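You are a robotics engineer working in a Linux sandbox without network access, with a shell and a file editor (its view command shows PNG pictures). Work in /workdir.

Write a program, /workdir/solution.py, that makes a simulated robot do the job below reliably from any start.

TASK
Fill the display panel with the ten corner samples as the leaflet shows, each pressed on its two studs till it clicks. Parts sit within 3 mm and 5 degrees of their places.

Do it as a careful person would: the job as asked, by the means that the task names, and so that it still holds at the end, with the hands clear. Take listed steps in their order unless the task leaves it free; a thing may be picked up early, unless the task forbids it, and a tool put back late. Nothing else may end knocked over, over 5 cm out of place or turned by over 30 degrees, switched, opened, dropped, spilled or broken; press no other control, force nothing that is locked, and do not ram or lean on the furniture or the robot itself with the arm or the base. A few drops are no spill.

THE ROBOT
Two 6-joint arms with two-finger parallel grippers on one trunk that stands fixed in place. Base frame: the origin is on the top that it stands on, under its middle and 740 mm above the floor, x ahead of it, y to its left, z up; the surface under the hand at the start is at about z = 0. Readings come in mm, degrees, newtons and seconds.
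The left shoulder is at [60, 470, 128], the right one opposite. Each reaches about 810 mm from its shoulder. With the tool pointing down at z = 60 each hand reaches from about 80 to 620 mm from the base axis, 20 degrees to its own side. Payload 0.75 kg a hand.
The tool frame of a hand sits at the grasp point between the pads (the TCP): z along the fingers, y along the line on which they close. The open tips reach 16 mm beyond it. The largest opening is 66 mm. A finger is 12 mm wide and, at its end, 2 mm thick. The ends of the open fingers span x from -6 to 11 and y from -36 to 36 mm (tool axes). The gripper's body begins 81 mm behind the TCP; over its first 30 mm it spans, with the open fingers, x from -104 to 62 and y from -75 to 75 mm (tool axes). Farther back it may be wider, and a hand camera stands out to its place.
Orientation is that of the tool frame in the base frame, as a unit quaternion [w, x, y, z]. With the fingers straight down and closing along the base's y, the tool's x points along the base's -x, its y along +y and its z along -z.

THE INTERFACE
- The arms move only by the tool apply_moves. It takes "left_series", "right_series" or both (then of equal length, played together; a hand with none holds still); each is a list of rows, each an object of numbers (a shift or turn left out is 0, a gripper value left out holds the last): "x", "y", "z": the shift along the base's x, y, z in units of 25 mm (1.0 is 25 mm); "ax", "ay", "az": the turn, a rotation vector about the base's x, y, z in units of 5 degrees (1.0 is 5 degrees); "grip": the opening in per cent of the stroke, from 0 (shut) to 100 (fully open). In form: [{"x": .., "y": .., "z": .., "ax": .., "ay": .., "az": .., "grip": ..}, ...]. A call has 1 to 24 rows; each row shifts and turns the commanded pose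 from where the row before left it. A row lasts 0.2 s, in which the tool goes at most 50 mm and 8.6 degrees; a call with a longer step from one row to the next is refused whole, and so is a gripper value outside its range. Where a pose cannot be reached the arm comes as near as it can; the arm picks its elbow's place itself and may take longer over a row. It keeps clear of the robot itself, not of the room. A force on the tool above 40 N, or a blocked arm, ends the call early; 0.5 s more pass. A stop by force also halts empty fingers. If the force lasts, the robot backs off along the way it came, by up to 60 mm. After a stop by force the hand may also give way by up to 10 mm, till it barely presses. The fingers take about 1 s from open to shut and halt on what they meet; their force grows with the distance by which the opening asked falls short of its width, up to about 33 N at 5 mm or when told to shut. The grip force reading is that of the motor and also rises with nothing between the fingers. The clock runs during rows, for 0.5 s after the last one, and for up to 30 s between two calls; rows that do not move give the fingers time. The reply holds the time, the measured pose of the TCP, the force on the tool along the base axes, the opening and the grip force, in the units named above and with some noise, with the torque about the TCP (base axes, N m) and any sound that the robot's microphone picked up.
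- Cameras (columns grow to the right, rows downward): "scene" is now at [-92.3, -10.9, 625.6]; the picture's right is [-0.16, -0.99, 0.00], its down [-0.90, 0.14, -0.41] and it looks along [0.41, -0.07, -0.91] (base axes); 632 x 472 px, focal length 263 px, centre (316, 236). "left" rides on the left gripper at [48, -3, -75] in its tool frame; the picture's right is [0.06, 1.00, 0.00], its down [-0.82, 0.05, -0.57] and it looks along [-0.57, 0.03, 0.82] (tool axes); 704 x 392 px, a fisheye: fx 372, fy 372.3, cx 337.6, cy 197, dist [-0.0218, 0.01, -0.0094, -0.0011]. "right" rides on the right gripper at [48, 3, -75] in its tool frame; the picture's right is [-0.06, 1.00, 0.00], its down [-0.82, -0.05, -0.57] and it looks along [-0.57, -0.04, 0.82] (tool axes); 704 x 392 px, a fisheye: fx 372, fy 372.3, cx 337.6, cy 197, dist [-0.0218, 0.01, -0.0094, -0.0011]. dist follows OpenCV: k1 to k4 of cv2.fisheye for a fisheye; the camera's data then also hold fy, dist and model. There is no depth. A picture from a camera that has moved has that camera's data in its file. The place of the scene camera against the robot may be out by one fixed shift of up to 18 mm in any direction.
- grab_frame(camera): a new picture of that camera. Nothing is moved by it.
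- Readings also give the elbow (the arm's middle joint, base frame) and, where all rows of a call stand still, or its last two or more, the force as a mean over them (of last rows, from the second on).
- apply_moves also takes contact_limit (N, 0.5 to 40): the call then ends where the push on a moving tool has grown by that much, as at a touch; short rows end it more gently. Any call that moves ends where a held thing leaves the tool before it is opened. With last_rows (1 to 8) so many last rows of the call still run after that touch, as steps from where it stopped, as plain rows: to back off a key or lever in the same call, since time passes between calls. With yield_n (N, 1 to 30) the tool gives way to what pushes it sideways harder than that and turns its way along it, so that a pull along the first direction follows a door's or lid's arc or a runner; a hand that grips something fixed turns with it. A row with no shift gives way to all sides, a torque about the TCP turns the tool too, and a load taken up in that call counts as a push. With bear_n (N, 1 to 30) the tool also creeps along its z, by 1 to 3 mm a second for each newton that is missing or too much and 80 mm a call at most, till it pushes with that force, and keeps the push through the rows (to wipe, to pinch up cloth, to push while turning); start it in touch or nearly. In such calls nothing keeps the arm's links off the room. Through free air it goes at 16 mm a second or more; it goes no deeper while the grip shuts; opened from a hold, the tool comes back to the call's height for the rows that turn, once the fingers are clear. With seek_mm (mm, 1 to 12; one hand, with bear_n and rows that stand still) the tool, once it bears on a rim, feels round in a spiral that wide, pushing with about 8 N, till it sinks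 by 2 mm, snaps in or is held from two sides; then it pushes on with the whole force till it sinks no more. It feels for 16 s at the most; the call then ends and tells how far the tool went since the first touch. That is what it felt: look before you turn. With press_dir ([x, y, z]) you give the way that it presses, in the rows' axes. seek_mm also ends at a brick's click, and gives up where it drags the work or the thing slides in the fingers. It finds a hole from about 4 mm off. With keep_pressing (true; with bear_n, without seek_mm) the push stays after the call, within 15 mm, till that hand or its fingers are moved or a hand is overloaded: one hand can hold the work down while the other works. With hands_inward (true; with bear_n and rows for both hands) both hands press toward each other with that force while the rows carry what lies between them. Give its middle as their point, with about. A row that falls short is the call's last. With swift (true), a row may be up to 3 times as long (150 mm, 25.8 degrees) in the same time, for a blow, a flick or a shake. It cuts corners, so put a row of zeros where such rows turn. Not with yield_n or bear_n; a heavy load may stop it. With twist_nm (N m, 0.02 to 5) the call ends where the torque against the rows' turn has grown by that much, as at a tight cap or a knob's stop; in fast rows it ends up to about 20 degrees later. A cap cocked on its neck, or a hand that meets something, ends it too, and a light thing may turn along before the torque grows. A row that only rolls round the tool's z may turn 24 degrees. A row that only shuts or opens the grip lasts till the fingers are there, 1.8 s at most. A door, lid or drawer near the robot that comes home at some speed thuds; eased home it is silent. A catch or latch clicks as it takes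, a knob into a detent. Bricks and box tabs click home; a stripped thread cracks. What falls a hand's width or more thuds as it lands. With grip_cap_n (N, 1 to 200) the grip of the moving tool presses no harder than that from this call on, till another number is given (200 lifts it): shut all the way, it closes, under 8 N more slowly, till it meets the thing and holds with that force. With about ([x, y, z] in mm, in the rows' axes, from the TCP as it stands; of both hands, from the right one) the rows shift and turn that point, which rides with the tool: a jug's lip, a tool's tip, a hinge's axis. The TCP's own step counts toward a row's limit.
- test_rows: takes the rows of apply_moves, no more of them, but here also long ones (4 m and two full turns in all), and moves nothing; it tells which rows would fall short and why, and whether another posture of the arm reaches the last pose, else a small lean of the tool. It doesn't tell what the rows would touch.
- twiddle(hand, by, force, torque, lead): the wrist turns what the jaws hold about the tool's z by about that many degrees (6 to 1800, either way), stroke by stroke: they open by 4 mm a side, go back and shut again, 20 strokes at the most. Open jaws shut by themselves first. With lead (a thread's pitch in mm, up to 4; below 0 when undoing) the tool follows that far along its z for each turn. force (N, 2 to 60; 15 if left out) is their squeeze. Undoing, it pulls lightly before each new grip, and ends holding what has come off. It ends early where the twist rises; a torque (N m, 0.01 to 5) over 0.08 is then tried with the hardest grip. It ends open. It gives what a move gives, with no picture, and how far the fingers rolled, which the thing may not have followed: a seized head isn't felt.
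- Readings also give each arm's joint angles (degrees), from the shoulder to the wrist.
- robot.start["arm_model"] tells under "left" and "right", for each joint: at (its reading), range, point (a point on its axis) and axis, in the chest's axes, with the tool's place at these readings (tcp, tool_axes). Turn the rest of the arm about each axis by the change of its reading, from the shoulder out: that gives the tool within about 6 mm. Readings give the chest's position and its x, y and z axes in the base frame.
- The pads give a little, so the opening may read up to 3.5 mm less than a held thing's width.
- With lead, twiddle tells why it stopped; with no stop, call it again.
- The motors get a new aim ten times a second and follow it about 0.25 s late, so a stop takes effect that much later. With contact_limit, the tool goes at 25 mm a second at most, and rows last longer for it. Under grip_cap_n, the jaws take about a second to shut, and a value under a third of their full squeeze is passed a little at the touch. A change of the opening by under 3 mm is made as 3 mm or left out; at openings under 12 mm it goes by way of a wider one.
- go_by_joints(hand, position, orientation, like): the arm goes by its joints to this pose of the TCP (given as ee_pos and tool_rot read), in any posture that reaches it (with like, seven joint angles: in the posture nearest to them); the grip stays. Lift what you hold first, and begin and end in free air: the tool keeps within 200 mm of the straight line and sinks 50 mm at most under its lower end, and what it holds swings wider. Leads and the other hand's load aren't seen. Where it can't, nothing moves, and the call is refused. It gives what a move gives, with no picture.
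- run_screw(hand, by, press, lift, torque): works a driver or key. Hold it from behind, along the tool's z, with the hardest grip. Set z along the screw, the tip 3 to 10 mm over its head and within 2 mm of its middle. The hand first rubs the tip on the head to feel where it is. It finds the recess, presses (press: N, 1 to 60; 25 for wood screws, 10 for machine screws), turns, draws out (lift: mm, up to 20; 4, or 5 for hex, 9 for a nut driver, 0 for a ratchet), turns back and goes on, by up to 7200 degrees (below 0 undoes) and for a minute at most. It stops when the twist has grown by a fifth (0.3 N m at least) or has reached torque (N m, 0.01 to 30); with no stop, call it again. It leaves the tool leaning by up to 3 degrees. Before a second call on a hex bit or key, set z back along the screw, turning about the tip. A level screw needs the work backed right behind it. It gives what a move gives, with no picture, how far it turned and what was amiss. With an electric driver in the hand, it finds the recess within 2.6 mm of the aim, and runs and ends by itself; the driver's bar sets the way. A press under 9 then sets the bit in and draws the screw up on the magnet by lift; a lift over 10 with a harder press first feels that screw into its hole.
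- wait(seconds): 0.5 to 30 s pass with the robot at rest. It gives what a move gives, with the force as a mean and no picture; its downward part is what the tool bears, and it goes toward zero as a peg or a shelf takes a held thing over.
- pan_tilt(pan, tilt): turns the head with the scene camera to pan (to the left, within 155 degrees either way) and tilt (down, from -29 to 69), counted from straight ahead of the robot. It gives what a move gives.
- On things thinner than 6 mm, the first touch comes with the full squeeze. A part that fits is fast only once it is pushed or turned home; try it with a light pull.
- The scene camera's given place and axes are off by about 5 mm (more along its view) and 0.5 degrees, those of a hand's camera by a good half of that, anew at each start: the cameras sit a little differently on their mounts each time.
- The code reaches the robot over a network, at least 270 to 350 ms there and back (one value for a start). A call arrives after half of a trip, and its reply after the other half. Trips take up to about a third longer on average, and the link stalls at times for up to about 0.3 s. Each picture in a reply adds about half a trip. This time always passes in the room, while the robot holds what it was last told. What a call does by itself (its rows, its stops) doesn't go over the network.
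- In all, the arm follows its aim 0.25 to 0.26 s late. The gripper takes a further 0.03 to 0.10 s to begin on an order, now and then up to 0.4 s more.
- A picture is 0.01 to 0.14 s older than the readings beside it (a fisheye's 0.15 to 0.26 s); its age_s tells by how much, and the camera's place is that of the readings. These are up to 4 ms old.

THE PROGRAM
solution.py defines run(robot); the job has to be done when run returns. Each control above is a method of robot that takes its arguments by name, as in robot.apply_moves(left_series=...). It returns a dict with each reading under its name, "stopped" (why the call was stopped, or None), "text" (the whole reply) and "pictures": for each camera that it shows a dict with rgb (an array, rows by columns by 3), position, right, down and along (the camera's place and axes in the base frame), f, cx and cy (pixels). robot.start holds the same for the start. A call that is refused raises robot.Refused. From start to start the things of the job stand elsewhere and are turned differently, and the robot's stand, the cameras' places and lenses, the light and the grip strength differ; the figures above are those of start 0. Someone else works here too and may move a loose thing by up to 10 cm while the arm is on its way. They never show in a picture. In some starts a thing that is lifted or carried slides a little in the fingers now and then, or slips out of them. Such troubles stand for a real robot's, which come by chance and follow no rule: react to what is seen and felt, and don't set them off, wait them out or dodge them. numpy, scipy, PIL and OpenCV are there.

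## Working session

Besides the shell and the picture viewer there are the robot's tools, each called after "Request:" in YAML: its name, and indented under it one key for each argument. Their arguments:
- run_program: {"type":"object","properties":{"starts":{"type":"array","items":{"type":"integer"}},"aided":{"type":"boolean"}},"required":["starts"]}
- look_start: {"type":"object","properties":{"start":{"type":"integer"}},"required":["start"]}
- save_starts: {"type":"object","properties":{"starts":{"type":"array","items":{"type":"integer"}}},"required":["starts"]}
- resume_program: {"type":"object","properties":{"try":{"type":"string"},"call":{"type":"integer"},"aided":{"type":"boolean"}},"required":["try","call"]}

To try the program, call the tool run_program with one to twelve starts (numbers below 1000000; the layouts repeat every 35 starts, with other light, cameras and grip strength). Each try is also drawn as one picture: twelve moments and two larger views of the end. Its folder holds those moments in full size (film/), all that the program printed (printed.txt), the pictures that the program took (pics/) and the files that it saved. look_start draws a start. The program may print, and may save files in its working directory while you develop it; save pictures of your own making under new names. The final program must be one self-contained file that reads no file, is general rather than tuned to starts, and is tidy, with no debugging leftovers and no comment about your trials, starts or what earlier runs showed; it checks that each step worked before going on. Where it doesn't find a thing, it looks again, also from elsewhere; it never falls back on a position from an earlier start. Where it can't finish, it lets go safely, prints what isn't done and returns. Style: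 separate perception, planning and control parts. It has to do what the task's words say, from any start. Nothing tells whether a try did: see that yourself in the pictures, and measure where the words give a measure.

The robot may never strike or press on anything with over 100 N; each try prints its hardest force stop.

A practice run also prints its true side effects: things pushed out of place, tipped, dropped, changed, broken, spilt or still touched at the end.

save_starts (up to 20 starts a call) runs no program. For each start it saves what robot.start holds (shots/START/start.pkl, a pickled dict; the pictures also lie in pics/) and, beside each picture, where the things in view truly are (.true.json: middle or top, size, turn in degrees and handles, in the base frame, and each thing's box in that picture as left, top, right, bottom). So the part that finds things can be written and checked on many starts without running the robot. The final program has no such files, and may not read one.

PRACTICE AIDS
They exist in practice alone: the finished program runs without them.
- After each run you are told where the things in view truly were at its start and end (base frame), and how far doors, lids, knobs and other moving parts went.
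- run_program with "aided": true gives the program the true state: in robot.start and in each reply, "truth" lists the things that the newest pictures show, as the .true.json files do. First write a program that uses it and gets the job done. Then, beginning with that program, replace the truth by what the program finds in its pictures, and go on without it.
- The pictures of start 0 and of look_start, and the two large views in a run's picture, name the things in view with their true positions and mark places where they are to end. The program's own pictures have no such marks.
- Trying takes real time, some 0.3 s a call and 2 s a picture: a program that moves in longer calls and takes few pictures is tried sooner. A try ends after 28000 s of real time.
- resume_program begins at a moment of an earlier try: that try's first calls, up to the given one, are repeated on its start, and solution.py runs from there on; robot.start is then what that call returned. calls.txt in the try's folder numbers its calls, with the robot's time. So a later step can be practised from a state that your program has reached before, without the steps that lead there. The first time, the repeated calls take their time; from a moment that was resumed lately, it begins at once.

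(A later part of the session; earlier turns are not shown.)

```bash
cd /workdir && cat src/e_job.py; cat dev/harness.py
```

```text
# ======================================================================
# The job
# ======================================================================

class Job:
    """Takes the samples in the leaflet's order and presses each on its studs."""

    ATTEMPTS = 10
    HEAD_VIEWS = [(0, 58), (-25, 52), (25, 52), (0, 68)]
    PANEL_VIEWS = [((-65, 25, 145), 0, 0), ((45, 70, 75), -135, 0), ((-95, 50, 65), -45, -15)]

    def __init__(self, robot):
        self.link = Link(robot)
        arms = self.link.arms
        mounts = {side: invert(arm.read) @ Picture(robot.start["pictures"][side]).camera for side, arm in arms.items()}
        self.calibration = Calibration({side: arm.linkage for side, arm in arms.items()}, mounts)
        self.samples = [Sample(*step) for step in LEAFLET]
        self.planner = Planner(self.calibration, self.samples)
        self.hands = {side: Hand(arm, self.planner) for side, arm in arms.items()}
        self.head_error = np.eye(4)
        self.head_view = None
        self.clicks_before = self.tries_with_hold = 0

    def seated(self):
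        return [(sample.moulding, sample.seat) for sample in self.samples if sample.seated]

    def seat_of(self, sample):
        return self.calibration.panel() @ sample.seat

    def holder(self):
        return next((hand for hand in self.hands.values() if hand.sample), None)

    def clicked(self):
        return self.link.clicks > self.clicks_before

    def make_way_for(self, hand):
        for other in self.hands.values():
            if other is not hand:
                other.park()

    # ---- Getting to know the table ----

    def look_over_table(self, view):
        if view != self.head_view:
            self.link.call("pan_tilt", pan=view[0], tilt=view[1])
            self.head_view = view
        return Survey(self.link.picture("scene"))

    def prepare(self):
        """Find the panel and the board, and calibrate both arms and the head's camera on the panel."""
        for view in self.HEAD_VIEWS:
            survey = self.look_over_table(view)
            placed = survey.panel(survey.picture.camera)
            if placed is not None:
                break
        else:
            raise Setback("the panel is not in sight")
        self.calibration.place_panel(survey.picture.camera @ placed, 10, 0.5)
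        panel = self.calibration.panel()
        board = invert(panel) @ survey.board(panel @ invert(placed), panel)
        self.planner.board = panel @ board
        for hand in self.hands.values():
            self.calibrate(hand)
        self.planner.board = self.calibration.panel() @ board
        self.head_error = self.calibration.panel() @ invert(survey.picture.camera @ placed)

    def calibrate(self, hand):
        self.make_way_for(hand)
        seen = 0
        for (x, y, z), yaw, lean in 2 * self.PANEL_VIEWS:
            above = self.calibration.panel() @ flat_pose(x, y * hand.outward, z, yaw * hand.outward)
            hand.go(above @ pose(turn=(0, 180 - lean, 0)), opening=STROKE)
            picture = self.link.picture(hand.side)
            self.calibration.observe_fingers(hand.side, picture, hand.arm.width)
            picture.cover_fingers(self.calibration.mount(hand.side), hand.arm.width)
            fit = self.calibration.observe(hand.side, picture)
            if fit:
                seen, hand.white = seen + 1, PanelView(picture, fit.placed).face_colour()
            if seen == len(self.PANEL_VIEWS):
                return
        raise Setback(f"the {hand.side} camera doesn't find the panel")

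    def follow_panel(self, survey):
        """See in a picture of the head's camera whether the panel has been moved; whether it is in sight."""
        camera = self.head_error @ survey.picture.camera
        placed = survey.panel(camera, self.seated())
        if placed is None:
            return False
        if np.abs(step_of(invert(camera @ placed) @ self.calibration.panel())[[0, 1, 5]] / (8, 8, 2)).max() > 1:
            self.calibration.place_panel(camera @ placed, 4, 1)
        return True

    def find_panel(self):
        self.make_way_for(None)
        self.calibration.doubt_panel(3, 0.6)
        if not any(self.follow_panel(self.look_over_table(view)) for view in self.HEAD_VIEWS):
            raise Setback("the panel is not in sight")

    def survey(self, wanted):
        """With both arms aside, find the loose samples, until the wanted one is among them."""
        self.make_way_for(None)
        room = self.planner.room()
        for view in self.HEAD_VIEWS:
            survey = self.look_over_table(view)
            self.follow_panel(survey)
            camera = self.head_error @ survey.picture.camera
            white = PanelView(survey.picture, invert(camera) @ self.calibration.panel(), self.seated()).face_colour()
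            names = [sample.name for sample in self.samples if not sample.seated]
            self.planner.assign(survey.samples(camera, self.planner.board, white, names,
                                               lambda points: room.distances(points) > 5))
            if wanted.place is not None:
                return
        wanted.ruled_out.clear()
        raise Setback("it is not in sight")

    # ---- Taking a sample ----

    def choose_grasp(self, sample):
        for grasp in self.planner.grasps(sample, sample.place)[:8]:
            hand, tool = self.hands[grasp.side], sample.place @ grasp.hold
            self.make_way_for(hand)
            if hand.arm.reaches(hand.route(self.planner.viewpoint(tool), 95) + [hand.read(tool)]):
                return hand, grasp.hold
        raise Setback("no grasp reaches it")

    def find_lying(self, hand, sample, reach, turn):
        """Measure the sample's place with the hand's camera; whether it was there."""
        picture = hand.look()
        view = SampleView(picture, sample.moulding)
        place = view.lying(self.calibration.camera(hand.side, picture), sample.place, reach, turn,
                           lambda guess: self.planner.rests(sample, guess))
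        if place is None or not view.has_own_colour(hand.white):
            return False
        sample.place = place
        return True

    def approach(self, sample):
        """Bring a hand over the sample, with a grasp that suits the sample's measured place."""
        for _ in range(3):
            hand, hold = self.choose_grasp(sample)
            hand.go(self.planner.viewpoint(sample.place @ hold), opening=STROKE)
            if not self.find_lying(hand, sample, 20, 18):
                hand.move(hand.tool @ pose((12, 0, -30)))
                if not self.find_lying(hand, sample, 32, 30):
                    sample.ruled_out.append(sample.place)
                    raise Setback("it isn't where it was seen")
            if np.isfinite(self.planner.taking_cost(self.planner.solids(sample), sample, hand.side, sample.place @ hold)):
                return hand, hold
        raise Setback("no grasp suits it")

    def take(self, sample):
        """Pick the sample up, unless it sits on its studs, and measure how it lies in the fingers."""
        hand, hold = self.approach(sample)
        near_seat = np.abs(transform(invert(self.seat_of(sample)) @ sample.place, HOLES) - HOLES).max() < 6
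        if near_seat and self.sits_on_studs(hand, sample):
            return
        above = pose((0, 0, 22)) @ hold
        hand.move(sample.place @ above, opening=sample.moulding.width + 14)
        hand.settle(sample.place @ above, 2.5, 4, 2)
        if not self.find_lying(hand, sample, 6, 3):
            raise Setback("it has gone from under the hand")
        hand.move(sample.place @ hold, pace=10)
        hand.settle(sample.place @ hold, 2.5, 2, 3)
        if (np.abs(step_of(invert(sample.place @ hold) @ hand.tool)[:3]) > (7, 5.5, 5)).any():
            raise Setback("the fingers don't get down beside it")
        hand.grip(sample)
        hand.rise(30)
        self.clicks_before, self.tries_with_hold = self.link.clicks, 0
        self.measure_hold(hand)

    def measure_hold(self, hand):
        """Update how the sample lies in the fingers; gives the picture with the sample marked as hidden."""
        picture, moulding = hand.look(), hand.sample.moulding
        placed = SampleView(picture, moulding).held(self.calibration.mount(hand.side), hand.hold)
        if placed is None or hand.arm.width < moulding.width - 5:
            raise Setback("it isn't seen in the fingers")
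        hand.in_view = placed
        return picture.without([(moulding, placed)])

    def carry(self, hand, place):
        """Carry the sample to just above a place."""
        over = raised(place, self.planner.carry_height() - place[2, 3]) @ hand.hold
        hand.go(over, height=over[2, 3])

    def put_down(self, hand):
        """Lay the held sample on a free part of the board."""
        sample = hand.sample
        place = self.planner.spare_place(sample, hand.side, hand.hold)
        self.carry(hand, place)
        hand.move(raised(place, 8) @ hand.hold, pace=15)
        hand.push(place @ hand.hold, 4)
        hand.release(wider=4)
        sample.place = place

    # ---- Seating a sample ----

    def sight_holes(self, hand):
        """From one picture: how high the held sample's holes are over the panel."""
        def heights(panel):
            return transform(invert(panel) @ hand.in_view, HOLES)[:, 2]

        picture = self.measure_hold(hand)
        fit = self.calibration.observe(hand.side, picture, self.seated(), lambda panel: heights(panel).min() > STUD_HEIGHT + 1)
        if not fit:
            raise Setback("the panel isn't where it was")
        return transform(invert(fit.placed @ hand.sample.seat) @ hand.in_view, HOLES) - HOLES

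    def has_sunk(self, hand):
        offsets = self.sight_holes(hand)
        return offsets[:, 2].max() < 3 and np.abs(offsets[:, :2]).max() < 2.5

    def at_seat(self, hand, height):
        return raised(self.seat_of(hand.sample), height) @ hand.hold

    def set_on_studs(self, hand):
        """Line the holes up over the studs and lower the sample until it sits on them."""
        self.tries_with_hold += 1
        self.carry(hand, self.seat_of(hand.sample))
        self.sight_holes(hand)
        for _ in range(3):
            hand.move(self.at_seat(hand, 13), pace=12)
            hand.settle(self.at_seat(hand, 12), 1.2, 4, 2)
            if self.has_sunk(hand):
                return
            hand.settle(self.at_seat(hand, 9), 0.8, 3.5, 3)
            hand.push(self.at_seat(hand, 1), 6, pace=4)
            if self.has_sunk(hand):
                return
            hand.arm.send(rest=6, bear_n=12, seek_mm=3, press_dir=[0, 0, -1])
            if self.clicked() or self.has_sunk(hand):
                return
            hand.rise(15)
            self.calibration.doubt_panel(1.5, 0.3)
        raise Setback("it doesn't go on its studs")

    def sits_on_studs(self, hand, sample):
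        """Whether the hand's camera, looking down, sees the sample sit on its studs."""
        self.calibration.doubt_panel(1, 0.2)
        picture = hand.look()
        covered = picture.without([(sample.moulding, invert(self.calibration.camera(hand.side, picture)) @ self.seat_of(sample))])
        self.calibration.observe(hand.side, covered, self.seated())
        seat = self.seat_of(sample)
        place = SampleView(picture, sample.moulding).lying(self.calibration.camera(hand.side, picture), seat, 8, 6,
                                                           lambda guess: [raised(seat, 1)])
        return place is not None and np.abs(transform(invert(seat) @ place, HOLES) - HOLES).max() < 3

    def press_with_fingertips(self, sample, most):
        """Press the sample home with a fingertip over each stud."""
        side, top = self.planner.pressing_pose(sample, {side: hand.arm.joints[5] for side, hand in self.hands.items()})
        hand = self.hands[side]
        self.make_way_for(hand)
        hand.go(raised(top, 18), height=top[2, 3] + 25, opening=PRESS_OPENING)
        hand.settle(raised(top, 12), 1.5, 7, 3)
        hand.push(top, 4)
        hand.press(top, most)
        hand.ease_off()
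        hand.rise(35)
        if not self.sits_on_studs(hand, sample):
            raise Setback("it has come off its studs")

    def mount(self, sample):
        """One attempt at a sample, from wherever it is to its click."""
        if not sample.held:
            if sample.place is None:
                self.survey(sample)
            self.take(sample)
        hand = self.holder()
        if hand and (self.tries_with_hold > 1 or not self.planner.can_seat(sample, hand.side, hand.hold)):
            self.put_down(hand)
            self.take(sample)
            hand = self.holder()
        if hand:
            self.set_on_studs(hand)
            if not self.clicked():
                hand.press(hand.tool, 27, give=3)
            hand.release()
            sample.place = self.seat_of(sample)
            if not self.sits_on_studs(hand, sample):
                raise Setback("it doesn't sit on its studs")
        for most in (30, 33):
            if not self.clicked():
                self.press_with_fingertips(sample, most)
        if not self.clicked():
            raise Setback("it doesn't click")
        sample.seated = True

    # ---- The whole job ----

    def get_clear(self):
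        """Lift the hands out of whatever they touch, keeping a sample that is still held."""
        for hand in self.hands.values():
            if hand.sample and hand.arm.width < hand.sample.moulding.width - 5:
                hand.forget_sample()
            if not hand.sample and hand.tool[2, 3] < 70:
                hand.release()
            if hand.tool[2, 3] < 75:
                hand.ease_off()
                hand.rise(80 - hand.tool[2, 3])

    def recover(self, sample):
        """After a setback: get clear, and find out anew where things are."""
        self.get_clear()
        if sample.held:
            self.find_panel()
        else:
            sample.place = None

    def persist(self, subject, step, recovery):
        """Try a step until it works; whether it did."""
        for attempt in range(self.ATTEMPTS):
            try:
                if attempt:
                    recovery()
                step()
                return True
            except Setback as setback:
                print(f"{subject}: {setback}.")
        return False

    def withdraw(self):
        if self.holder():
            self.put_down(self.holder())
        self.make_way_for(None)

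    def do(self):
        if self.persist("Getting ready", self.prepare, self.get_clear):
            for sample in self.samples:
                self.clicks_before = self.link.clicks
                if not self.persist(f"The {sample.name} sample", partial(self.mount, sample), partial(self.recover, sample)):
                    self.get_clear()
                    break
        if self.planner.board is not None:
            self.persist("Withdrawing", self.withdraw, self.get_clear)


def run(robot):
    job = Job(robot)
    job.do()
    missing = [sample.name for sample in job.samples if not sample.seated]
    print(f"Not on the panel: {', '.join(missing)}." if missing else "All ten samples have clicked onto the panel.")
import pickle, time, traceback
np.set_printoptions(precision=1,suppress=True,linewidth=220)
class Spy:
    def __init__(s,robot):
        s.robot=robot; s.start=robot.start; s.Refused=robot.Refused; s.log=[('start',{},robot.start)]; s.last=robot.start; s.out=open('trace.txt','w',buffering=1); s.job=None; s.t0=time.time()
    def __getattr__(s,n):
        f=getattr(s.robot,n)
        def g(**k):
            if s.job: s.note(snap=snapshot(s.job))
            r=f(**k); s.log.append((n,dict(k),r))
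            if 'left_ee_pos' in r: s.last=r
            if r.get('stopped') or r.get('heard') or 'short' in r['text']: s.say('   !',n,(r.get('stopped') or '')[:110],r.get('heard') or '',[v for k,v in r.items() if 'short' in k or 'reach' in k] or '')
            return r
        return g
    def say(s,*a): print(f"{len(s.log)-1:3} {s.last['t']:5.0f}",*a,file=s.out)
    def truth(s,n):
        for t in s.log[-1][2].get('truth',[]):
            if t['name'].startswith(n): return t
    def note(s,**k): s.log[-1][1].update(k)
def brief(n):
    t=R.truth(n); return t and (t['centre'],t['yaw'],t['tilt'],t['foot_top_z'])
def wrap(cls,name,after):
    f=getattr(cls,name)
    def g(*a,**k):
        try: r=f(*a,**k)
        except Setback as e: R.say('SETBACK in',name,e); raise
        after(r,*a,**k); return r
    setattr(cls,name,g)
def mid(s): return np.r_[transform(s.place,s.moulding.middle),yaw_of(s.place),tilt_of(s.place)] if s.place is not None else None
def on_obs(r,c,side,p,seated=(),*a):
    R.note(camera=c.camera(side,p),panel=c.panel(),panel_fit=r and r.placed,seated=[(next(n for n,m in MOULDINGS.items() if m is a),b) for a,b in seated]); R.obs=r and (r.count,round(float(r.support),2))
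    if not r or r.support<.65 or R.job.planner.board is None or not any(s.place is not None for s in R.job.samples): R.say('  panel',side,R.obs,c.state[48:],c.state[c.BLOCK[side]][18:21],brief('display') and brief('display')[:2])
def on_lying(r,v,camera,guess,*a):
    n=next(n for n,m in MOULDINGS.items() if m is v.moulding); R.note(kind='lying',name=n,camera=camera,guess=guess,placed=v.fit.placed,clear=v.picture.clear>0)
    q=camera@v.fit.placed
    if r is None or v.fit.support<.72 or a[0]>10: R.say('  lying',n,r is not None,round(v.fit.support,2),v.fit.count,'moved',step_of(pose(-v.moulding.middle)@invert(guess)@q@pose(v.moulding.middle)),'z,tilt',np.r_[transform(q,v.moulding.middle)[2]-v.moulding.height/2,tilt_of(q)],brief(n))
def on_held(r,v,mount,hold):
    n=next(n for n,m in MOULDINGS.items() if m is v.moulding); R.note(kind='held',name=n,mount=mount,hold=hold,placed=v.fit.placed,clear=v.picture.clear>0)
    d=step_of(mount@v.fit.placed@hold)
    if r is None or v.fit.support<.7 or np.abs(d).max()>2: R.say('  held',r is not None,round(v.fit.support,2),v.fit.count,'slid',d)
wrap(Calibration,'observe',on_obs); wrap(SampleView,'lying',on_lying); wrap(SampleView,'held',on_held)
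wrap(SampleView,'has_own_colour',lambda r,*a:r or R.say('  wrong colour'))
wrap(Job,'choose_grasp',lambda r,j,s:R.say('==',s.name,r[0].side,'at',mid(s),'hold',r[1][:3,3],'lean',round(180-tilt_of(r[1])),'flipped',bool(r[1][:2,0].sum()>0)))
wrap(Job,'survey',lambda r,j,s:(R.note(kind='survey',head_error=j.head_error,board=j.planner.board,panel=j.calibration.panel()),R.say('survey',[x.name for x in j.samples if not x.seated and x.place is None],j.calibration.state[48:])))
wrap(Job,'sight_holes',lambda r,j,h:R.say('  holes',r.ravel(),R.obs,'F',h.arm.force))
wrap(Hand,'press',lambda r,h,*a,**k:R.say('  press',h.side,'in grip' if h.sample else 'tips',R.job.clicked(),h.arm.force,'w',h.arm.width))
wrap(Job,'sits_on_studs',lambda r,*a:r or R.say('  not on studs'))
wrap(Job,'take',lambda r,j,s:j.holder() and R.say('  took gap',transform(j.holder().hold,(0,0,TIP)),'w',j.holder().arm.width))
wrap(Job,'mount',lambda r,j,s:R.say('  done',s.name,j.calibration.state[48:],brief(s.name),brief('display'),'real',round(time.time()-R.t0)))
wrap(Job,'put_down',lambda r,j,h:R.say('  put down'))
plain_run=run
def run(robot):
    global R
    R=Spy(robot)
    try: plain_run(R)
    except Exception: R.say(traceback.format_exc()); raise
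    finally: R.say('end real',round(time.time()-R.t0)); pickle.dump(R.log,open('log.pkl','wb'))
def snapshot(j):
    c=j.calibration
    return dict(state=c.state.copy(),cov=c.covariance.copy(),last=dict(c.last_joints),board=j.planner.board,head_error=j.head_error,
        samples=[(s.place,s.seated) for s in j.samples],hands={k:(h.sample and h.sample.name,h.in_view,h.white,h.arm.command,h.arm.in_step,h.arm.bias.copy(),h.parked) for k,h in j.hands.items()})
_init=Job.__init__
def _i(j,robot):
    _init(j,robot); R.job=j
Job.__init__=_i
```

```bash
cd /workdir && cat dev/lib.py dev/ed.py tmp/pr.py dev/build.py; ls runs | tail -20; df -h . | tail -1
```

```text
"""Development loader: the program's parts, joined, plus helpers."""
import pickle, glob, json, os, time, sys
ORDER=['a_geometry','b_picture','b_sample','b_panel','b_survey','c_planning','d_control','e_job']
STROKE=66.0
for _n in ORDER:
    _p=f'/workdir/src/{_n}.py'
    if os.path.exists(_p): exec(compile(open(_p).read(),_p,'exec'))
np.set_printoptions(precision=2,suppress=True,linewidth=220)
def readpose(r,h):
    w,x,y,z=r[h+'_tool_rot']; return frame(Rotation.from_quat([x,y,z,w]).as_matrix(),r[h+'_ee_pos'])
def newcal(st):
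    L={h:Linkage(st['arm_model'][h],np.array(st['chest position'])) for h in('left','right')}
    return Calibration(L,{h:invert(readpose(st,h))@Picture(st['pictures'][h]).camera for h in L})
def save(n,rgb): cv2.imwrite('/workdir/tmp/'+n,np.ascontiguousarray(rgb[...,::-1]))
def tile(ims,cols):
    h=max(i.shape[0] for i in ims); w=max(i.shape[1] for i in ims); M=np.zeros((-(-len(ims)//cols)*h,cols*w,3),np.uint8)
    for k,i in enumerate(ims): r,c=divmod(k,cols); M[r*h:r*h+i.shape[0],c*w:c*w+i.shape[1]]=i
    return M
def down(yaw,lean=0): return pose(turn=(0,0,yaw))@pose(turn=(0,180-lean,0))
class Spy:
    """Wraps the robot: logs every call and its reply."""
    def __init__(s,robot):
        s.robot=robot; s.start=robot.start; s.Refused=robot.Refused; s.log=[('start',{},robot.start)]; s.last=robot.start; s.note=None
    def __getattr__(s,n):
        f=getattr(s.robot,n)
        def g(**k):
            r=f(**k); s.log.append((n,dict(k,note=s.note),r)); s.note=None
            if 'left_ee_pos' in r: s.last=r
            return r
        return g
    def save(s): pickle.dump(s.log,open('log.pkl','wb'))
    def truth(s,n):
        for _,_,r in s.log[::-1]:
            for t in r.get('truth',[]):
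                if t['name'].startswith(n): return t
def truepose(t):
    a=t['yaw']+90
    return flat_pose(*t['centre'][:2],t['foot_top_z'][0],a)@flat_pose(t['size'][1]/2,0,0,135)
def crude(pic):
    pic.clear[:]=cv2.erode((cv2.medianBlur(pic.rgb,9).max(2)>55).astype(np.uint8),np.ones((9,9))); return pic
def runlog(n): return pickle.load(open(glob.glob(f'/workdir/runs/{n}*/log.pkl')[0],'rb'))
def shot(s):
    st=pickle.load(open(f'/workdir/shots/{s}/start.pkl','rb')); j=json.load(open(f'/workdir/shots/{s}/pics/000_scene.true.json'))
    return st,[v for v in j.values() if isinstance(v,list)][0]
def overlay(p,m,placed,z=2,crop=True,gamma=.7,col=(0,255,0)):
    im=cv2.resize((255*(p.rgb/255.)**gamma).astype(np.uint8),None,fx=z,fy=z,interpolation=cv2.INTER_CUBIC)
    pts,t,w=m.edges(invert(placed)[:3,3],2.5); px=p.project(transform(placed,pts)); ok=p.shows(transform(placed,pts))
    for q,ww,o in zip(px,w,ok):
        cv2.circle(im,tuple(np.round(((q+.5)*z-.5)*16).astype(int)),14,(90,90,90) if not o else col if ww>.7 else (255,0,255),-1,cv2.LINE_AA,4)
    if crop:
        a=np.maximum(px.min(0)-15,0).astype(int)*z; b=(px.max(0)+15).astype(int)*z; im=im[a[1]:b[1],a[0]:b[0]]
    return im
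def panel_overlay(im,p,placed,z=2):
    for P,c in((MARKS[:,0],(0,255,255)),(STUDS,(255,0,0)),(BORDER[:,0],(255,255,0))):
        Q=transform(placed,P); ok=p.shows(Q)
        for q in p.project(Q)[ok]: cv2.circle(im,tuple(np.round(((q+.5)*z-.5)*16).astype(int)),18,c,-1,cv2.LINE_AA,4)
    return im
def restore(L,i):
    """Calibration, samples and planner as they stood after call i."""
    s=L[i][1]['snap']; c=newcal(L[0][2]); c.state=s['state'].copy(); c.covariance=s['cov'].copy(); c.last_joints=dict(s['last'])
    S=[Sample(*x) for x in LEAFLET]
    for a,(p,q) in zip(S,s['samples']): a.place,a.seated=p,q
    P=Planner(c,S); P.board=s['board']; return c,{x.name:x for x in S},P
def lastread(L,i,side):
    while side+'_ee_pos' not in L[i][2]: i-=1
    return L[i][2]
def truthat(L,i,n):
    while True:
        for t in L[i][2].get('truth',[]):
            if t['name'].startswith(n): return t
        i-=1
def sub(p,a,b,n=1):
    p='/workdir/'+p; s=open(p).read(); assert a in s,(p,a[:70]); open(p,'w').write(s.replace(a,b) if n==0 else s.replace(a,b,n))
def between(p,a,b,new):
    p='/workdir/'+p; s=open(p).read(); i=s.index(a); j=s.index(b,i) if b else len(s); open(p,'w').write(s[:i]+new+s[j:])
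exec(open('/workdir/dev/lib.py').read())
np.set_printoptions(precision=1,suppress=True,linewidth=220)
def show(L,side,name,a,b):
  for i in range(a,b+1):
    n,k,r=L[i]
    if side+'_ee_pos' not in r or n=='grab_frame': continue
    c,S,P=restore(L,i); rd=readpose(r,side); t=c.true_tool(side,rd); cmd=L[i-1][1]["snap"]['hands'][side][3]
    tr=[x for x in r.get('truth',[]) if x['name'].startswith(name)]
    print(i,n[:5],len(k.get(side+'_series',[])),'t',r['t'],'true',t[:3,3],'cmd-read',(cmd-rd)[:3,3],'F',np.array(r[side+'_contact_force']),'w',r[side+'_width'],r.get('heard') or '',(r['stopped'] or '')[:30],(tr[0]["centre"],tr[0]["yaw"],tr[0]["foot_top_z"]) if tr else "")
if __name__=='__main__':
  L=runlog(sys.argv[1]); show(L,sys.argv[2],sys.argv[3],int(sys.argv[4]),int(sys.argv[5]))
"""python dev/build.py [dev]: join the parts into solution.py (with 'dev': plus the logging harness)."""
import sys
ORDER=['a_geometry','b_picture','b_sample','b_panel','b_survey','c_planning','d_control','e_job']
s=''.join(open(f'/workdir/src/{n}.py').read() for n in ORDER)
if sys.argv[1:]: s+='\n\n'+open('/workdir/dev/harness.py').read()+''.join('\n'+open(f).read() for f in sys.argv[2:])
open('/workdir/solution.py','w').write(s); compile(s,'solution.py','exec'); print(len(s.splitlines()),'lines')
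005_start1
006_start0
007_start0
008_start0
009_start0
010_start0
011_start0
012_start0
013_start0
014_start4
015_start12
016_start12
017_start12
020_start0
021_start0
021_start3
022_start12
022_start15
022_start22
022_start9
/dev/vda        252G  3.2G   78G   4% /
```

```bash
cd /workdir && cut -c1-210 runs/022_start9/trace.txt | head -150
```

```text
  7    10   panel left (245, 0.94) [361.8  -9.2   0.3] [ 1.1  0.6 -0.5] ([357.0, -15.0, 20.0], -90.0)
 10    18   panel left (245, 0.93) [357.4 -10.2   0.4] [ 1.   1.  -0.3] ([357.0, -15.0, 20.0], -90.0)
 12    24   panel left (142, 0.94) [358.   -9.7   0.4] [ 1.   1.1 -0.4] ([357.0, -15.0, 20.0], -90.0)
 15    32   panel right (243, 0.9) [354.7 -12.6   0.1] [ 1.  -1.5  0.1] ([357.0, -15.0, 20.0], -90.0)
 18    40   panel right (247, 0.94) [350.7 -16.   -0.3] [ 0.8 -1.   0.6] ([357.0, -15.0, 20.0], -90.0)
 20    46   panel right (135, 0.88) [352.6 -15.1  -0.1] [ 0.7 -0.9  0.7] ([357.0, -15.0, 20.0], -90.0)
 22    50 survey [] [352.6 -15.1  -0.1]
 23    50 == blue right at [ 277.9 -440.8   16.9   89.9    8.8] hold [36.  10.5 21.5] lean 0 flipped False
 25    57   lying blue True 0.95 298 moved [-0.  -6.2  3.8 -1.3 -0.7  2.1] z,tilt [12.3 10.1] ([286.0, -442.0, 18.0], -132.0, 9, [-2.0, 37.0])
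 31    65   took gap [34.9 10.6  3.9] w 20.1
 33    69   holes [ 1.3  1.7 23.2  1.2  1.7 23.2] (73, 0.91) F [-4.6 -5.  -0.9]
 35    72   holes [-2.4  0.1 11.8 -2.3  0.2 11.9] (64, 0.96) F [0.9 1.8 1.6]
 39    78   holes [-0.3  0.6  1.8 -0.4  0.6  1.9] (50, 0.85) F [0.8 1.7 5.7]
 43    84    ! apply_moves  snap 
 43    84   press right in grip True [ 0.8  2.1 20.4] w 20.2
 47    88   done blue [352.1 -15.8  -0.1] ([450.0, -79.0, 35.0], -90.0, 0, [25.0, 44.0]) ([357.0, -15.0, 20.0], -90.0, 0, [9.0, 31.0]) real 171
 49    96 == gold left at [ 365.3  335.2   19.  -105.1    0. ] hold [42.  11.5 21.5] lean 0 flipped True
 51   100   lying gold True 0.9 284 moved [ 1.   0.1 -0.8 -0.1  0.2  0.9] z,tilt [8.2 0.2] ([368.0, 337.0, 19.0], 31.0, 0, [9.0, 29.0])
 57   107   took gap [42.9 11.6  4.3] w 22.3
 59   112   holes [ 1.   0.7 35.8  1.   0.6 36.2] (68, 0.99) F [-5.9  6.  -1.3]
 61   115   holes [-0.3 -0.4 10.  -0.4 -0.5 10.2] (50, 1.0) F [ 0.6 -1.1  2. ]
 66   122   holes [ 0.9 -0.2  1.6  0.8 -0.3  1.7] (43, 1.0) F [-1.8  0.9  2.3]
 70   128    ! apply_moves  snap 
 70   128   press left in grip True [ 5.5 -5.6 24.2] w 22.3
 74   134   done gold [352.3 -15.4  -0.1] ([449.0, 49.0, 35.0], -90.0, 0, [25.0, 45.0]) ([357.0, -15.0, 20.0], -90.0, 0, [9.0, 31.0]) real 266
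 76   139 == silver right at [ 511.1 -391.9   17.6   95.9    0. ] hold [34.   9.5 21.5] lean 0 flipped False
 78   144   lying silver True 0.97 145 moved [ 2.4  1.   1.7  0.2 -0.7 -6. ] z,tilt [10.7  0.7] ([514.0, -391.0, 18.0], -135.0, 0, [9.0, 26.0])
 84   152   took gap [32.1  9.6  4.8] w 18.0
 86   156   holes [-0.5  2.8 38.4 -0.6  2.7 38.2] (228, 0.93) F [-4.3 -4.8 -0.9]
 88   158   holes [-0.2  0.3 11.  -0.4  0.1 11.1] (140, 0.96) F [0.1 0.4 0.8]
 92   164   holes [ 0.   0.3  1.2 -0.1  0.1  1.4] (108, 0.9) F [ 1.   1.6 12. ]
 95   169    ! apply_moves  snap 
 95   169   press right in grip True [ 1.8  1.7 18.5] w 18.2
 99   173   done silver [352.3 -15.6  -0.1] ([400.0, -79.0, 34.0], -90.0, 0, [25.0, 42.0]) ([357.0, -15.0, 20.0], -90.0, 0, [9.0, 31.0]) real 332
101   181 == black left at [458.  208.9  18.  134.9   0. ] hold [ 9.  33.  21.5] lean 0 flipped False
103   187   lying black True 0.85 242 moved [ 0.5 -0.6 -0.9  0.1 -0.3  1.4] z,tilt [8.1 0.3] ([464.0, 210.0, 18.0], -89.0, 0, [9.0, 27.0])
110   196   took gap [ 9.1 31.7  4.5] w 17.2
112   199   holes [ 0.1  0.5 39.4  0.2  0.6 39.6] (178, 0.9) F [-5.6  6.8 -1.4]
114   202   holes [ 0.1 -1.9 11.   0.1 -2.  10.9] (108, 0.9) F [ 1.  -1.9  1.9]
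118   208   holes [ 0.7 -0.4  1.6  0.7 -0.4  1.4] (94, 0.9) F [-1.5  1.8  4.8]
121   214    ! apply_moves  snap 
121   214   press left in grip True [ 0.2  0.5 18.2] w 17.2
125   218   done black [352.2 -14.7  -0.1] ([401.0, 49.0, 34.0], -90.0, 0, [25.0, 43.0]) ([356.0, -15.0, 20.0], -90.0, 0, [9.0, 31.0]) real 405
126   218 == brown left at [208.1 194.2  19.   14.9   0. ] hold [40.9 11.5 22.3] lean 10 flipped False
129   227   lying brown True 0.95 330 moved [ 0.4  0.4 -1.2  0.3 -0.   1.2] z,tilt [7.8 0.3] ([212.0, 191.0, 19.0], 151.0, 0, [9.0, 29.0])
135   234   took gap [38.7 11.3  6.2] w 21.8
138   244   holes [ 1.5 -2.5 38.7  1.4 -2.5 38.9] (245, 0.83) F [-3.6  7.1 -0.9]
140   246   holes [-0.3  0.3 10.2 -0.2  0.4 10.5] (146, 0.84) F [-1.3  0.8  2. ]
145   254   holes [ 0.4 -0.2  1.5  0.4 -0.2  1.7] (139, 0.87) F [-1.9  4.4  5.1]
150   261    ! apply_moves  snap 
150   261   press left in grip True [ 4.8 -8.5 26.9] w 21.8
154   266   done brown [351.9 -15.3  -0.1] ([348.0, -78.0, 35.0], -90.0, 0, [25.0, 45.0]) ([356.0, -14.0, 20.0], -90.0, 0, [9.0, 31.0]) real 502
157   277 == red right at [ 353.2 -238.8   18.   149.9    0. ] hold [10.  37.9 22.3] lean 10 flipped False
159   282   lying red True 0.96 149 moved [-1.   1.4  1.5  1.  -1.  -2.2] z,tilt [10.5  1.4] ([358.0, -240.0, 18.0], -77.0, 0, [9.0, 27.0])
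165   290   took gap [ 9.8 34.9  5.1] w 19.0
169   304   holes [-1.8  3.8 36.2 -1.8  3.7 36.1] (270, 0.84) F [-3.8 -6.9 -1.3]
173   310   holes [-2.8  2.9  7.  -2.9  2.8  7.5] (209, 0.86) F [-2.5 -3.7  0.1]
178   317   holes [-0.2  0.4  1.9 -0.2  0.3  1. ] (155, 0.89) F [-1.6 -1.4  9.5]
180   320    ! apply_moves  snap 
180   320   press right in grip True [ 3.6  7.8 21.5] w 19.0
185   326   done red [350.8 -15.4  -0.2] ([350.0, 49.0, 34.0], -90.0, 0, [25.0, 43.0]) ([356.0, -15.0, 20.0], -90.0, 0, [9.0, 31.0]) real 596
188   337 == pink left at [ 214.   399.8   17.5 -129.1    0. ] hold [ 9.  33.  21.5] lean 0 flipped False
190   340   lying pink True 0.84 237 moved [ 3.1 -0.2 -1.6 -0.1 -0.  -3.3] z,tilt [7.4 0.1] ([217.0, 399.0, 18.0], 3.0, 0, [9.0, 26.0])
196   347   took gap [ 9.2 31.3  3.3] w 17.2
202   360   put down
203   360 == pink left at [282.6 205.2  17.5 134.9   0. ] hold [44.9  9.  22.3] lean 10 flipped True
205   365   lying pink True 0.82 206 moved [ 0.9  0.7 -0.6 -0.   0.1  0. ] z,tilt [8.4 0.1] ([289.0, 205.0, 18.0], -90.0, 0, [9.0, 26.0])
211   372   took gap [43.9  9.2  4.9] w 17.2
213   376   holes [ 3.1 -1.3 37.   3.2 -1.2 37.3] (379, 0.85) F [-2.8  6.6 -1.2]
215   379   holes [ 1.1  0.   7.7  1.  -0.   7.7] (223, 0.87) F [-2.   3.9  0.6]
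217   382   holes [ 0.7 -0.1  1.6  0.7 -0.1  1.6] (195, 0.87) F [ 1.1 -2.9 10.3]
220   387    ! apply_moves  snap 
220   387   press left in grip True [ 3.6 -8.4 22.1] w 17.3
224   391   done pink [351.1 -15.   -0.2] ([300.0, -78.0, 34.0], -90.0, 0, [25.0, 42.0]) ([356.0, -15.0, 20.0], -90.0, 0, [9.0, 31.0]) real 688
225   391 == white left at [353.2 213.1  18.  134.9   0. ] hold [11.  37.  21.5] lean 0 flipped False
227   398   lying white True 0.85 270 moved [ 0.4  4.5 -1.8 -0.1  0.3 -0.9] z,tilt [7.2 0.3] ([357.0, 210.0, 18.0], -91.0, 0, [9.0, 27.0])
233   405   took gap [11.2 36.6  4. ] w 21.2
235   408   holes [ 2.5 -0.5 37.7  2.7 -0.3 38. ] (311, 0.87) F [-2.7  4.9 -0.6]
238   412   holes [ 1.2 -0.3  9.8  1.2 -0.4  9.7] (179, 0.84) F [ 0.8 -2.2 -2.1]
240   416   holes [ 2.2 -0.6  5.7  2.1 -0.6  5.7] (158, 0.83) F [-1.   1.5 15.2]
241   432    ! apply_moves stopped in row 6 (left hand): it sank and bears again, or is held from two sides; the commanded pose is now th  
242   432   holes [ 0.3 -0.4  1.6  0.2 -0.4  1.5] (154, 0.84) F [-0.9  0.1  9.6]
245   437    ! apply_moves  snap 
245   437   press left in grip True [ 1.5 -2.9 21.7] w 21.2
250   443   done white [351.2 -15.2  -0.2] ([299.0, 49.0, 34.0], -90.0, 0, [25.0, 43.0]) ([356.0, -15.0, 20.0], -90.0, 0, [9.0, 31.0]) real 779
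252   450 == orange right at [ 456.8 -240.1   18.   149.9    0. ] hold [36.  10.5 21.5] lean 0 flipped False
256   459   lying orange True 0.99 152 moved [ 0.2  0.3  2.5 -0.8  0.4 -1.5] z,tilt [11.5  0.9] ([463.0, -240.0, 18.0], -76.0, 0, [9.0, 27.0])
262   467   took gap [33.2 10.7  1.9] w 20.1
264   471   holes [-1.3  0.4 37.1 -1.6  0.1 36.7] (250, 0.84) F [-2.1 -4.4 -0.7]
267   475   holes [-1.  -0.3 11.4 -1.  -0.3 11.4] (153, 0.86) F [ 1.8  4.  -0.8]
270   479   holes [-0.4  0.4  1.6 -0.5  0.4  1.7] (114, 0.84) F [0.1 0.4 8.6]
272   482    ! apply_moves  snap 
272   482   press right in grip True [-0.2  1.8 19.4] w 20.1
276   487   done orange [351.7 -15.1  -0.1] ([249.0, -79.0, 34.0], -90.0, 0, [25.0, 43.0]) ([356.0, -15.0, 20.0], -90.0, 0, [9.0, 31.0]) real 830
277   487 == green right at [  99.9 -243.9    9.    59.9    0. ] hold [10.  40.6 22.6] lean 20 flipped False
279   492   lying green True 0.97 279 moved [-1.9 -5.8  0.5 -0.3 -0.1 -0.9] z,tilt [0.5 0.3] ([109.0, -249.0, 9.0], -166.0, 0, [0.0, 18.0])
285   500   took gap [ 9.7 34.   6.8] w 19.0
287   504   holes [-4.   1.1 36.9 -3.9  1.2 36.6] (301, 0.83) F [-1.4 -4.5 -0.1]
291   509   holes [-1.5  0.9  8.2 -1.6  0.8  8.7] (206, 0.83) F [ 0.   3.2 -1.9]
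296   516   holes [-0.4  0.3  2.6 -0.6  0.1  2.6] (179, 0.81) F [0.  0.5 4. ]
301   524    ! apply_moves  snap 
301   524   press right in grip True [ 4.1 11.3 19.1] w 19.0
305   528   done green [350.9 -15.7  -0.3] ([249.0, 49.0, 34.0], -90.0, 0, [25.0, 43.0]) ([356.0, -15.0, 20.0], -90.0, 0, [9.0, 31.0]) real 886
307   538 end real 895
```

```bash
cd /workdir && for s in 12 15 22; do echo "--- $s"; grep -v -E "holes|  panel (left|right)|took gap|apply_moves  snap|in grip True|lying [a-z]+ True 0\.[89]|== " runs/022_start$s/trace.txt | cut -c1-200; done
```

```text
--- 12
 22    49 survey [] [358.7 -11.1   0.6]
 48    89   done blue [359.1 -11.3   0.6] ([450.0, -79.0, 35.0], -90.0, 0, [25.0, 44.0]) ([357.0, -15.0, 20.0], -90.0, 0, [9.0, 31.0]) real 174
 74   131   done gold [359.7 -11.3   0.5] ([449.0, 49.0, 35.0], -90.0, 0, [25.0, 45.0]) ([357.0, -15.0, 20.0], -90.0, 0, [9.0, 31.0]) real 263
 87   156   held True 0.88 119 slid [ 0.6 -0.   3.1 -0.1 -3.8 -0.2]
102   177   done silver [359.7 -11.7   0.5] ([400.0, -79.0, 34.0], -90.0, 0, [25.0, 42.0]) ([357.0, -15.0, 20.0], -90.0, 0, [9.0, 31.0]) real 342
106   190   lying black True 0.77 219 moved [-1.1 -0.6  0.5  0.2  0.1  1.5] z,tilt [9.5 0.2] ([464.0, 210.0, 18.0], -89.0, 0, [9.0, 27.0])
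127   218   done black [359.5 -10.2   0.6] ([401.0, 49.0, 34.0], -90.0, 0, [25.0, 43.0]) ([357.0, -15.0, 20.0], -90.0, 0, [9.0, 31.0]) real 411
153   260   done brown [359.  -11.1   0.6] ([349.0, -79.0, 35.0], -90.0, 0, [25.0, 45.0]) ([357.0, -15.0, 20.0], -90.0, 0, [9.0, 31.0]) real 494
180   310   done red [359.9  -9.6   0.6] ([350.0, 49.0, 34.0], -90.0, 0, [25.0, 43.0]) ([357.0, -15.0, 20.0], -90.0, 0, [9.0, 31.0]) real 581
183   320    ! test_rows   ["row 5 (row 5: the arm would meet the robot's body; short by 17.0 mm and 0.0 degrees; no clear posture reaches the last pose from here; it does with the tool turned by [-9.
184   320    ! test_rows   ["row 4, 5 (row 4: the arm would meet the robot's body; short by 7.0 mm and 0.0 degrees; no clear posture reaches the last pose from here; it does with the tool turned by [-
199   345   put down
223   380   done pink [359.5  -9.7   0.6] ([301.0, -79.0, 34.0], -90.0, 0, [25.0, 42.0]) ([357.0, -15.0, 20.0], -90.0, 0, [9.0, 31.0]) real 682
252   436   done white [360.7  -9.4   0.3] ([300.0, 50.0, 34.0], -91.0, 0, [25.0, 43.0]) ([357.0, -15.0, 20.0], -90.0, 0, [9.0, 31.0]) real 783
257   451   lying orange True 1.0 154 moved [-2.4 -1.8  0.4 -0.5  0.7 -1.4] z,tilt [9.4 0.8] ([463.0, -240.0, 18.0], -76.0, 0, [9.0, 27.0])
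272   480    ! apply_moves stopped in row 6 (right hand): it sank and bears again, or is held from two sides; the commanded pose is now t  
282   492   done orange [361.2  -9.    0.3] ([250.0, -78.0, 34.0], -91.0, 0, [25.0, 43.0]) ([357.0, -14.0, 20.0], -90.0, 0, [9.0, 31.0]) real 853
307   528   done green [360.6  -9.    0.2] ([251.0, 50.0, 34.0], -90.0, 0, [25.0, 43.0]) ([357.0, -14.0, 20.0], -90.0, 0, [9.0, 31.0]) real 908
308   534 end real 912
--- 15
 21    48 survey [] [354.  -68.3   0.1]
 54   111   done blue [354.9 -68.    0.1] ([450.0, -129.0, 35.0], -90.0, 0, [25.0, 44.0]) ([357.0, -65.0, 20.0], -90.0, 0, [9.0, 31.0]) real 253
 85   161   done gold [355.1 -67.4   0. ] ([449.0, -1.0, 35.0], -90.0, 0, [25.0, 45.0]) ([357.0, -65.0, 20.0], -90.0, 0, [9.0, 31.0]) real 342
107   214   held True 0.8 112 slid [ 0.3 -0.6  0.7 -3.1 -3.3 -0. ]
112   220   held True 0.86 118 slid [ 0.   0.5 -1.5  2.6  2.   0. ]
117   243    ! apply_moves stopped in row 6 (right hand): it sank and bears again, or is held from two sides; the commanded pose is now t  
128   256   done silver [354.6 -67.8  -0. ] ([400.0, -129.0, 34.0], -90.0, 0, [25.0, 42.0]) ([357.0, -65.0, 20.0], -90.0, 0, [9.0, 31.0]) real 564
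156   298   done black [355.1 -67.2  -0.1] ([401.0, -1.0, 34.0], -90.0, 0, [25.0, 43.0]) ([356.0, -65.0, 20.0], -90.0, 0, [9.0, 31.0]) real 636
176   347    ! apply_moves stopped in row 6 (right hand): it sank and bears again, or is held from two sides; the commanded pose is now t  
185   357   done brown [356.6 -66.5  -0. ] ([349.0, -129.0, 35.0], -91.0, 0, [25.0, 45.0]) ([357.0, -65.0, 20.0], -90.0, 0, [9.0, 31.0]) real 739
194   368   held True 0.96 134 slid [-2.3  0.9  0.7 -0.6 -0.7 -0.2]
212   394   done red [356.8 -66.1  -0. ] ([350.0, -1.0, 34.0], -90.0, 0, [25.0, 43.0]) ([357.0, -65.0, 20.0], -90.0, 0, [9.0, 31.0]) real 795
232   431   put down
261   470   lying pink True 0.66 130 moved [ 1.7  0.   1.5 -0.9  0.1  1. ] z,tilt [26.5  0.9] ([300.0, -128.0, 34.0], -90.0, 0, [25.0, 42.0])
261   470   done pink [356.2 -65.   -0. ] ([300.0, -128.0, 34.0], -90.0, 0, [25.0, 42.0]) ([356.0, -64.0, 20.0], -90.0, 0, [9.0, 31.0]) real 893
280   513    ! apply_moves stopped in row 6 (left hand): it sank and bears again, or is held from two sides; the commanded pose is now th  
290   524   done white [356.5 -65.   -0.1] ([299.0, 0.0, 34.0], -91.0, 0, [25.0, 43.0]) ([356.0, -64.0, 20.0], -90.0, 0, [9.0, 31.0]) real 984
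302   547   held True 0.91 127 slid [-2.1 -0.8  1.  -1.2 -1.   0.4]
312   570    ! apply_moves stopped in row 6 (right hand): it sank and bears again, or is held from two sides; the commanded pose is now t  
322   581   done orange [357.  -64.6  -0.2] ([249.0, -128.0, 34.0], -90.0, 0, [25.0, 43.0]) ([356.0, -64.0, 20.0], -90.0, 0, [9.0, 31.0]) real 1071
331   592   held True 0.99 266 slid [-2.3 -1.3  0.4 -0.1 -0.2  0.3]
342   616    ! apply_moves stopped in row 6 (right hand): it sank and bears again, or is held from two sides; the commanded pose is now t  
352   628   done green [357.2 -64.9  -0.1] ([250.0, 0.0, 34.0], -89.0, 0, [25.0, 43.0]) ([356.0, -64.0, 20.0], -90.0, 0, [9.0, 31.0]) real 1138
353   635 end real 1143
--- 22
 22    49 survey [] [355.8 -10.9  -0. ]
 32    66   held True 0.92 283 slid [ 2.3 -0.2  0.6 -0.8 -0.8 -0. ]
 45   105    ! apply_moves stopped in row 6 (right hand): it sank and bears again, or is held from two sides; the commanded pose is now t  
 54   116   done blue [354.2 -12.4  -0.2] ([449.0, -79.0, 35.0], -90.0, 0, [25.0, 44.0]) ([357.0, -15.0, 20.0], -90.0, 0, [9.0, 31.0]) real 248
 78   153   done gold [353.6 -11.9  -0.2] ([449.0, 48.0, 35.0], -90.0, 0, [25.0, 45.0]) ([357.0, -15.0, 20.0], -90.0, 0, [9.0, 31.0]) real 332
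 89   173   held True 0.98 117 slid [ 2.1 -0.6  0.4 -0.8 -0.1 -0.1]
 98   201    ! apply_moves stopped in row 6 (right hand): it sank and bears again, or is held from two sides; the commanded pose is now t  
106   210   done silver [353.8 -12.2  -0.1] ([400.0, -79.0, 34.0], -90.0, 0, [25.0, 42.0]) ([357.0, -15.0, 20.0], -90.0, 0, [9.0, 31.0]) real 437
111   224   lying black True 0.78 222 moved [ 0.7  1.1 -1.  -0.1  0.1  1.6] z,tilt [8.  0.1] ([464.0, 210.0, 18.0], -89.0, 0, [9.0, 27.0])
131   252   done black [353.6 -11.8  -0. ] ([401.0, 49.0, 34.0], -90.0, 0, [25.0, 43.0]) ([357.0, -15.0, 20.0], -90.0, 0, [9.0, 31.0]) real 518
134   258   lying brown False 0.49 175 moved [ -3.1 -17.    0.4   0.2  -0.5  -0.3] z,tilt [9.4 0.5] ([305.0, 217.0, 19.0], -88.0, 0, [9.0, 29.0])
136   260   lying brown True 0.62 213 moved [-26.1 -22.4  -0.8  -1.2   0.1  11.1] z,tilt [8.2 1.2] ([305.0, 217.0, 19.0], -88.0, 0, [9.0, 29.0])
138   262   lying brown True 0.64 142 moved [-1.   1.6 -0.   0.8 -0.5 -0.4] z,tilt [8.1 0.5] ([305.0, 217.0, 19.0], -88.0, 0, [9.0, 29.0])
140   266    ! apply_moves stopped in row 2 (left hand): the force on the tool passed its limit at 59 N (the readings are from after the   
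140   266 SETBACK in take the left hand was stopped: stopped in row 2 (left hand): the force on the tool passed its limit at 59 N (the readings are from after the stop); the commanded pose is now the 
140   266 SETBACK in mount the left hand was stopped: stopped in row 2 (left hand): the force on the tool passed its limit at 59 N (the readings are from after the stop); the commanded pose is now the
146   273 survey [] [353.6 -11.8  -0. ]
171   309   done brown [353.9 -12.2   0. ] ([349.0, -79.0, 35.0], -90.0, 0, [25.0, 45.0]) ([357.0, -15.0, 20.0], -90.0, 0, [9.0, 31.0]) real 619
194   366    ! apply_moves stopped in row 6 (right hand): it sank and bears again, or is held from two sides; the commanded pose is now t  
203   377   done red [353.1 -12.6  -0. ] ([350.0, 48.0, 34.0], -90.0, 0, [25.0, 43.0]) ([356.0, -16.0, 20.0], -90.0, 0, [9.0, 31.0]) real 740
210   395   lying pink True 0.69 189 moved [ 2.7  4.9 -1.   0.1  0.2  0.2] z,tilt [8.  0.2] ([289.0, 346.0, 18.0], -75.0, 0, [9.0, 26.0])
233   436   done pink [352.9 -12.7   0.1] ([300.0, -80.0, 34.0], -90.0, 0, [25.0, 42.0]) ([356.0, -16.0, 20.0], -90.0, 0, [9.0, 31.0]) real 811
254   478    ! apply_moves stopped in row 6 (left hand): it sank and bears again, or is held from two sides; the commanded pose is now th  
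263   489   done white [353.3 -12.8   0.1] ([299.0, 48.0, 34.0], -90.0, 0, [25.0, 43.0]) ([356.0, -16.0, 20.0], -90.0, 0, [9.0, 31.0]) real 890
291   549   done orange [349.2 -18.    1.3] ([247.0, -87.0, 34.0], -89.0, 0, [25.0, 43.0]) ([353.0, -21.0, 20.0], -89.0, 0, [9.0, 31.0]) real 982
294   553   lying green True 1.0 343 moved [-1.   1.9  0.5 -0.2  0.  -2.1] z,tilt [9.5 0.2] ([254.0, -240.0, 18.0], -92.0, 0, [9.0, 27.0])
317   600   done green [348.3 -19.6   1.7] ([244.0, 39.0, 34.0], -88.0, 0, [25.0, 43.0]) ([352.0, -22.0, 20.0], -88.0, 0, [9.0, 31.0]) real 1069
318   606 end real 1073
```

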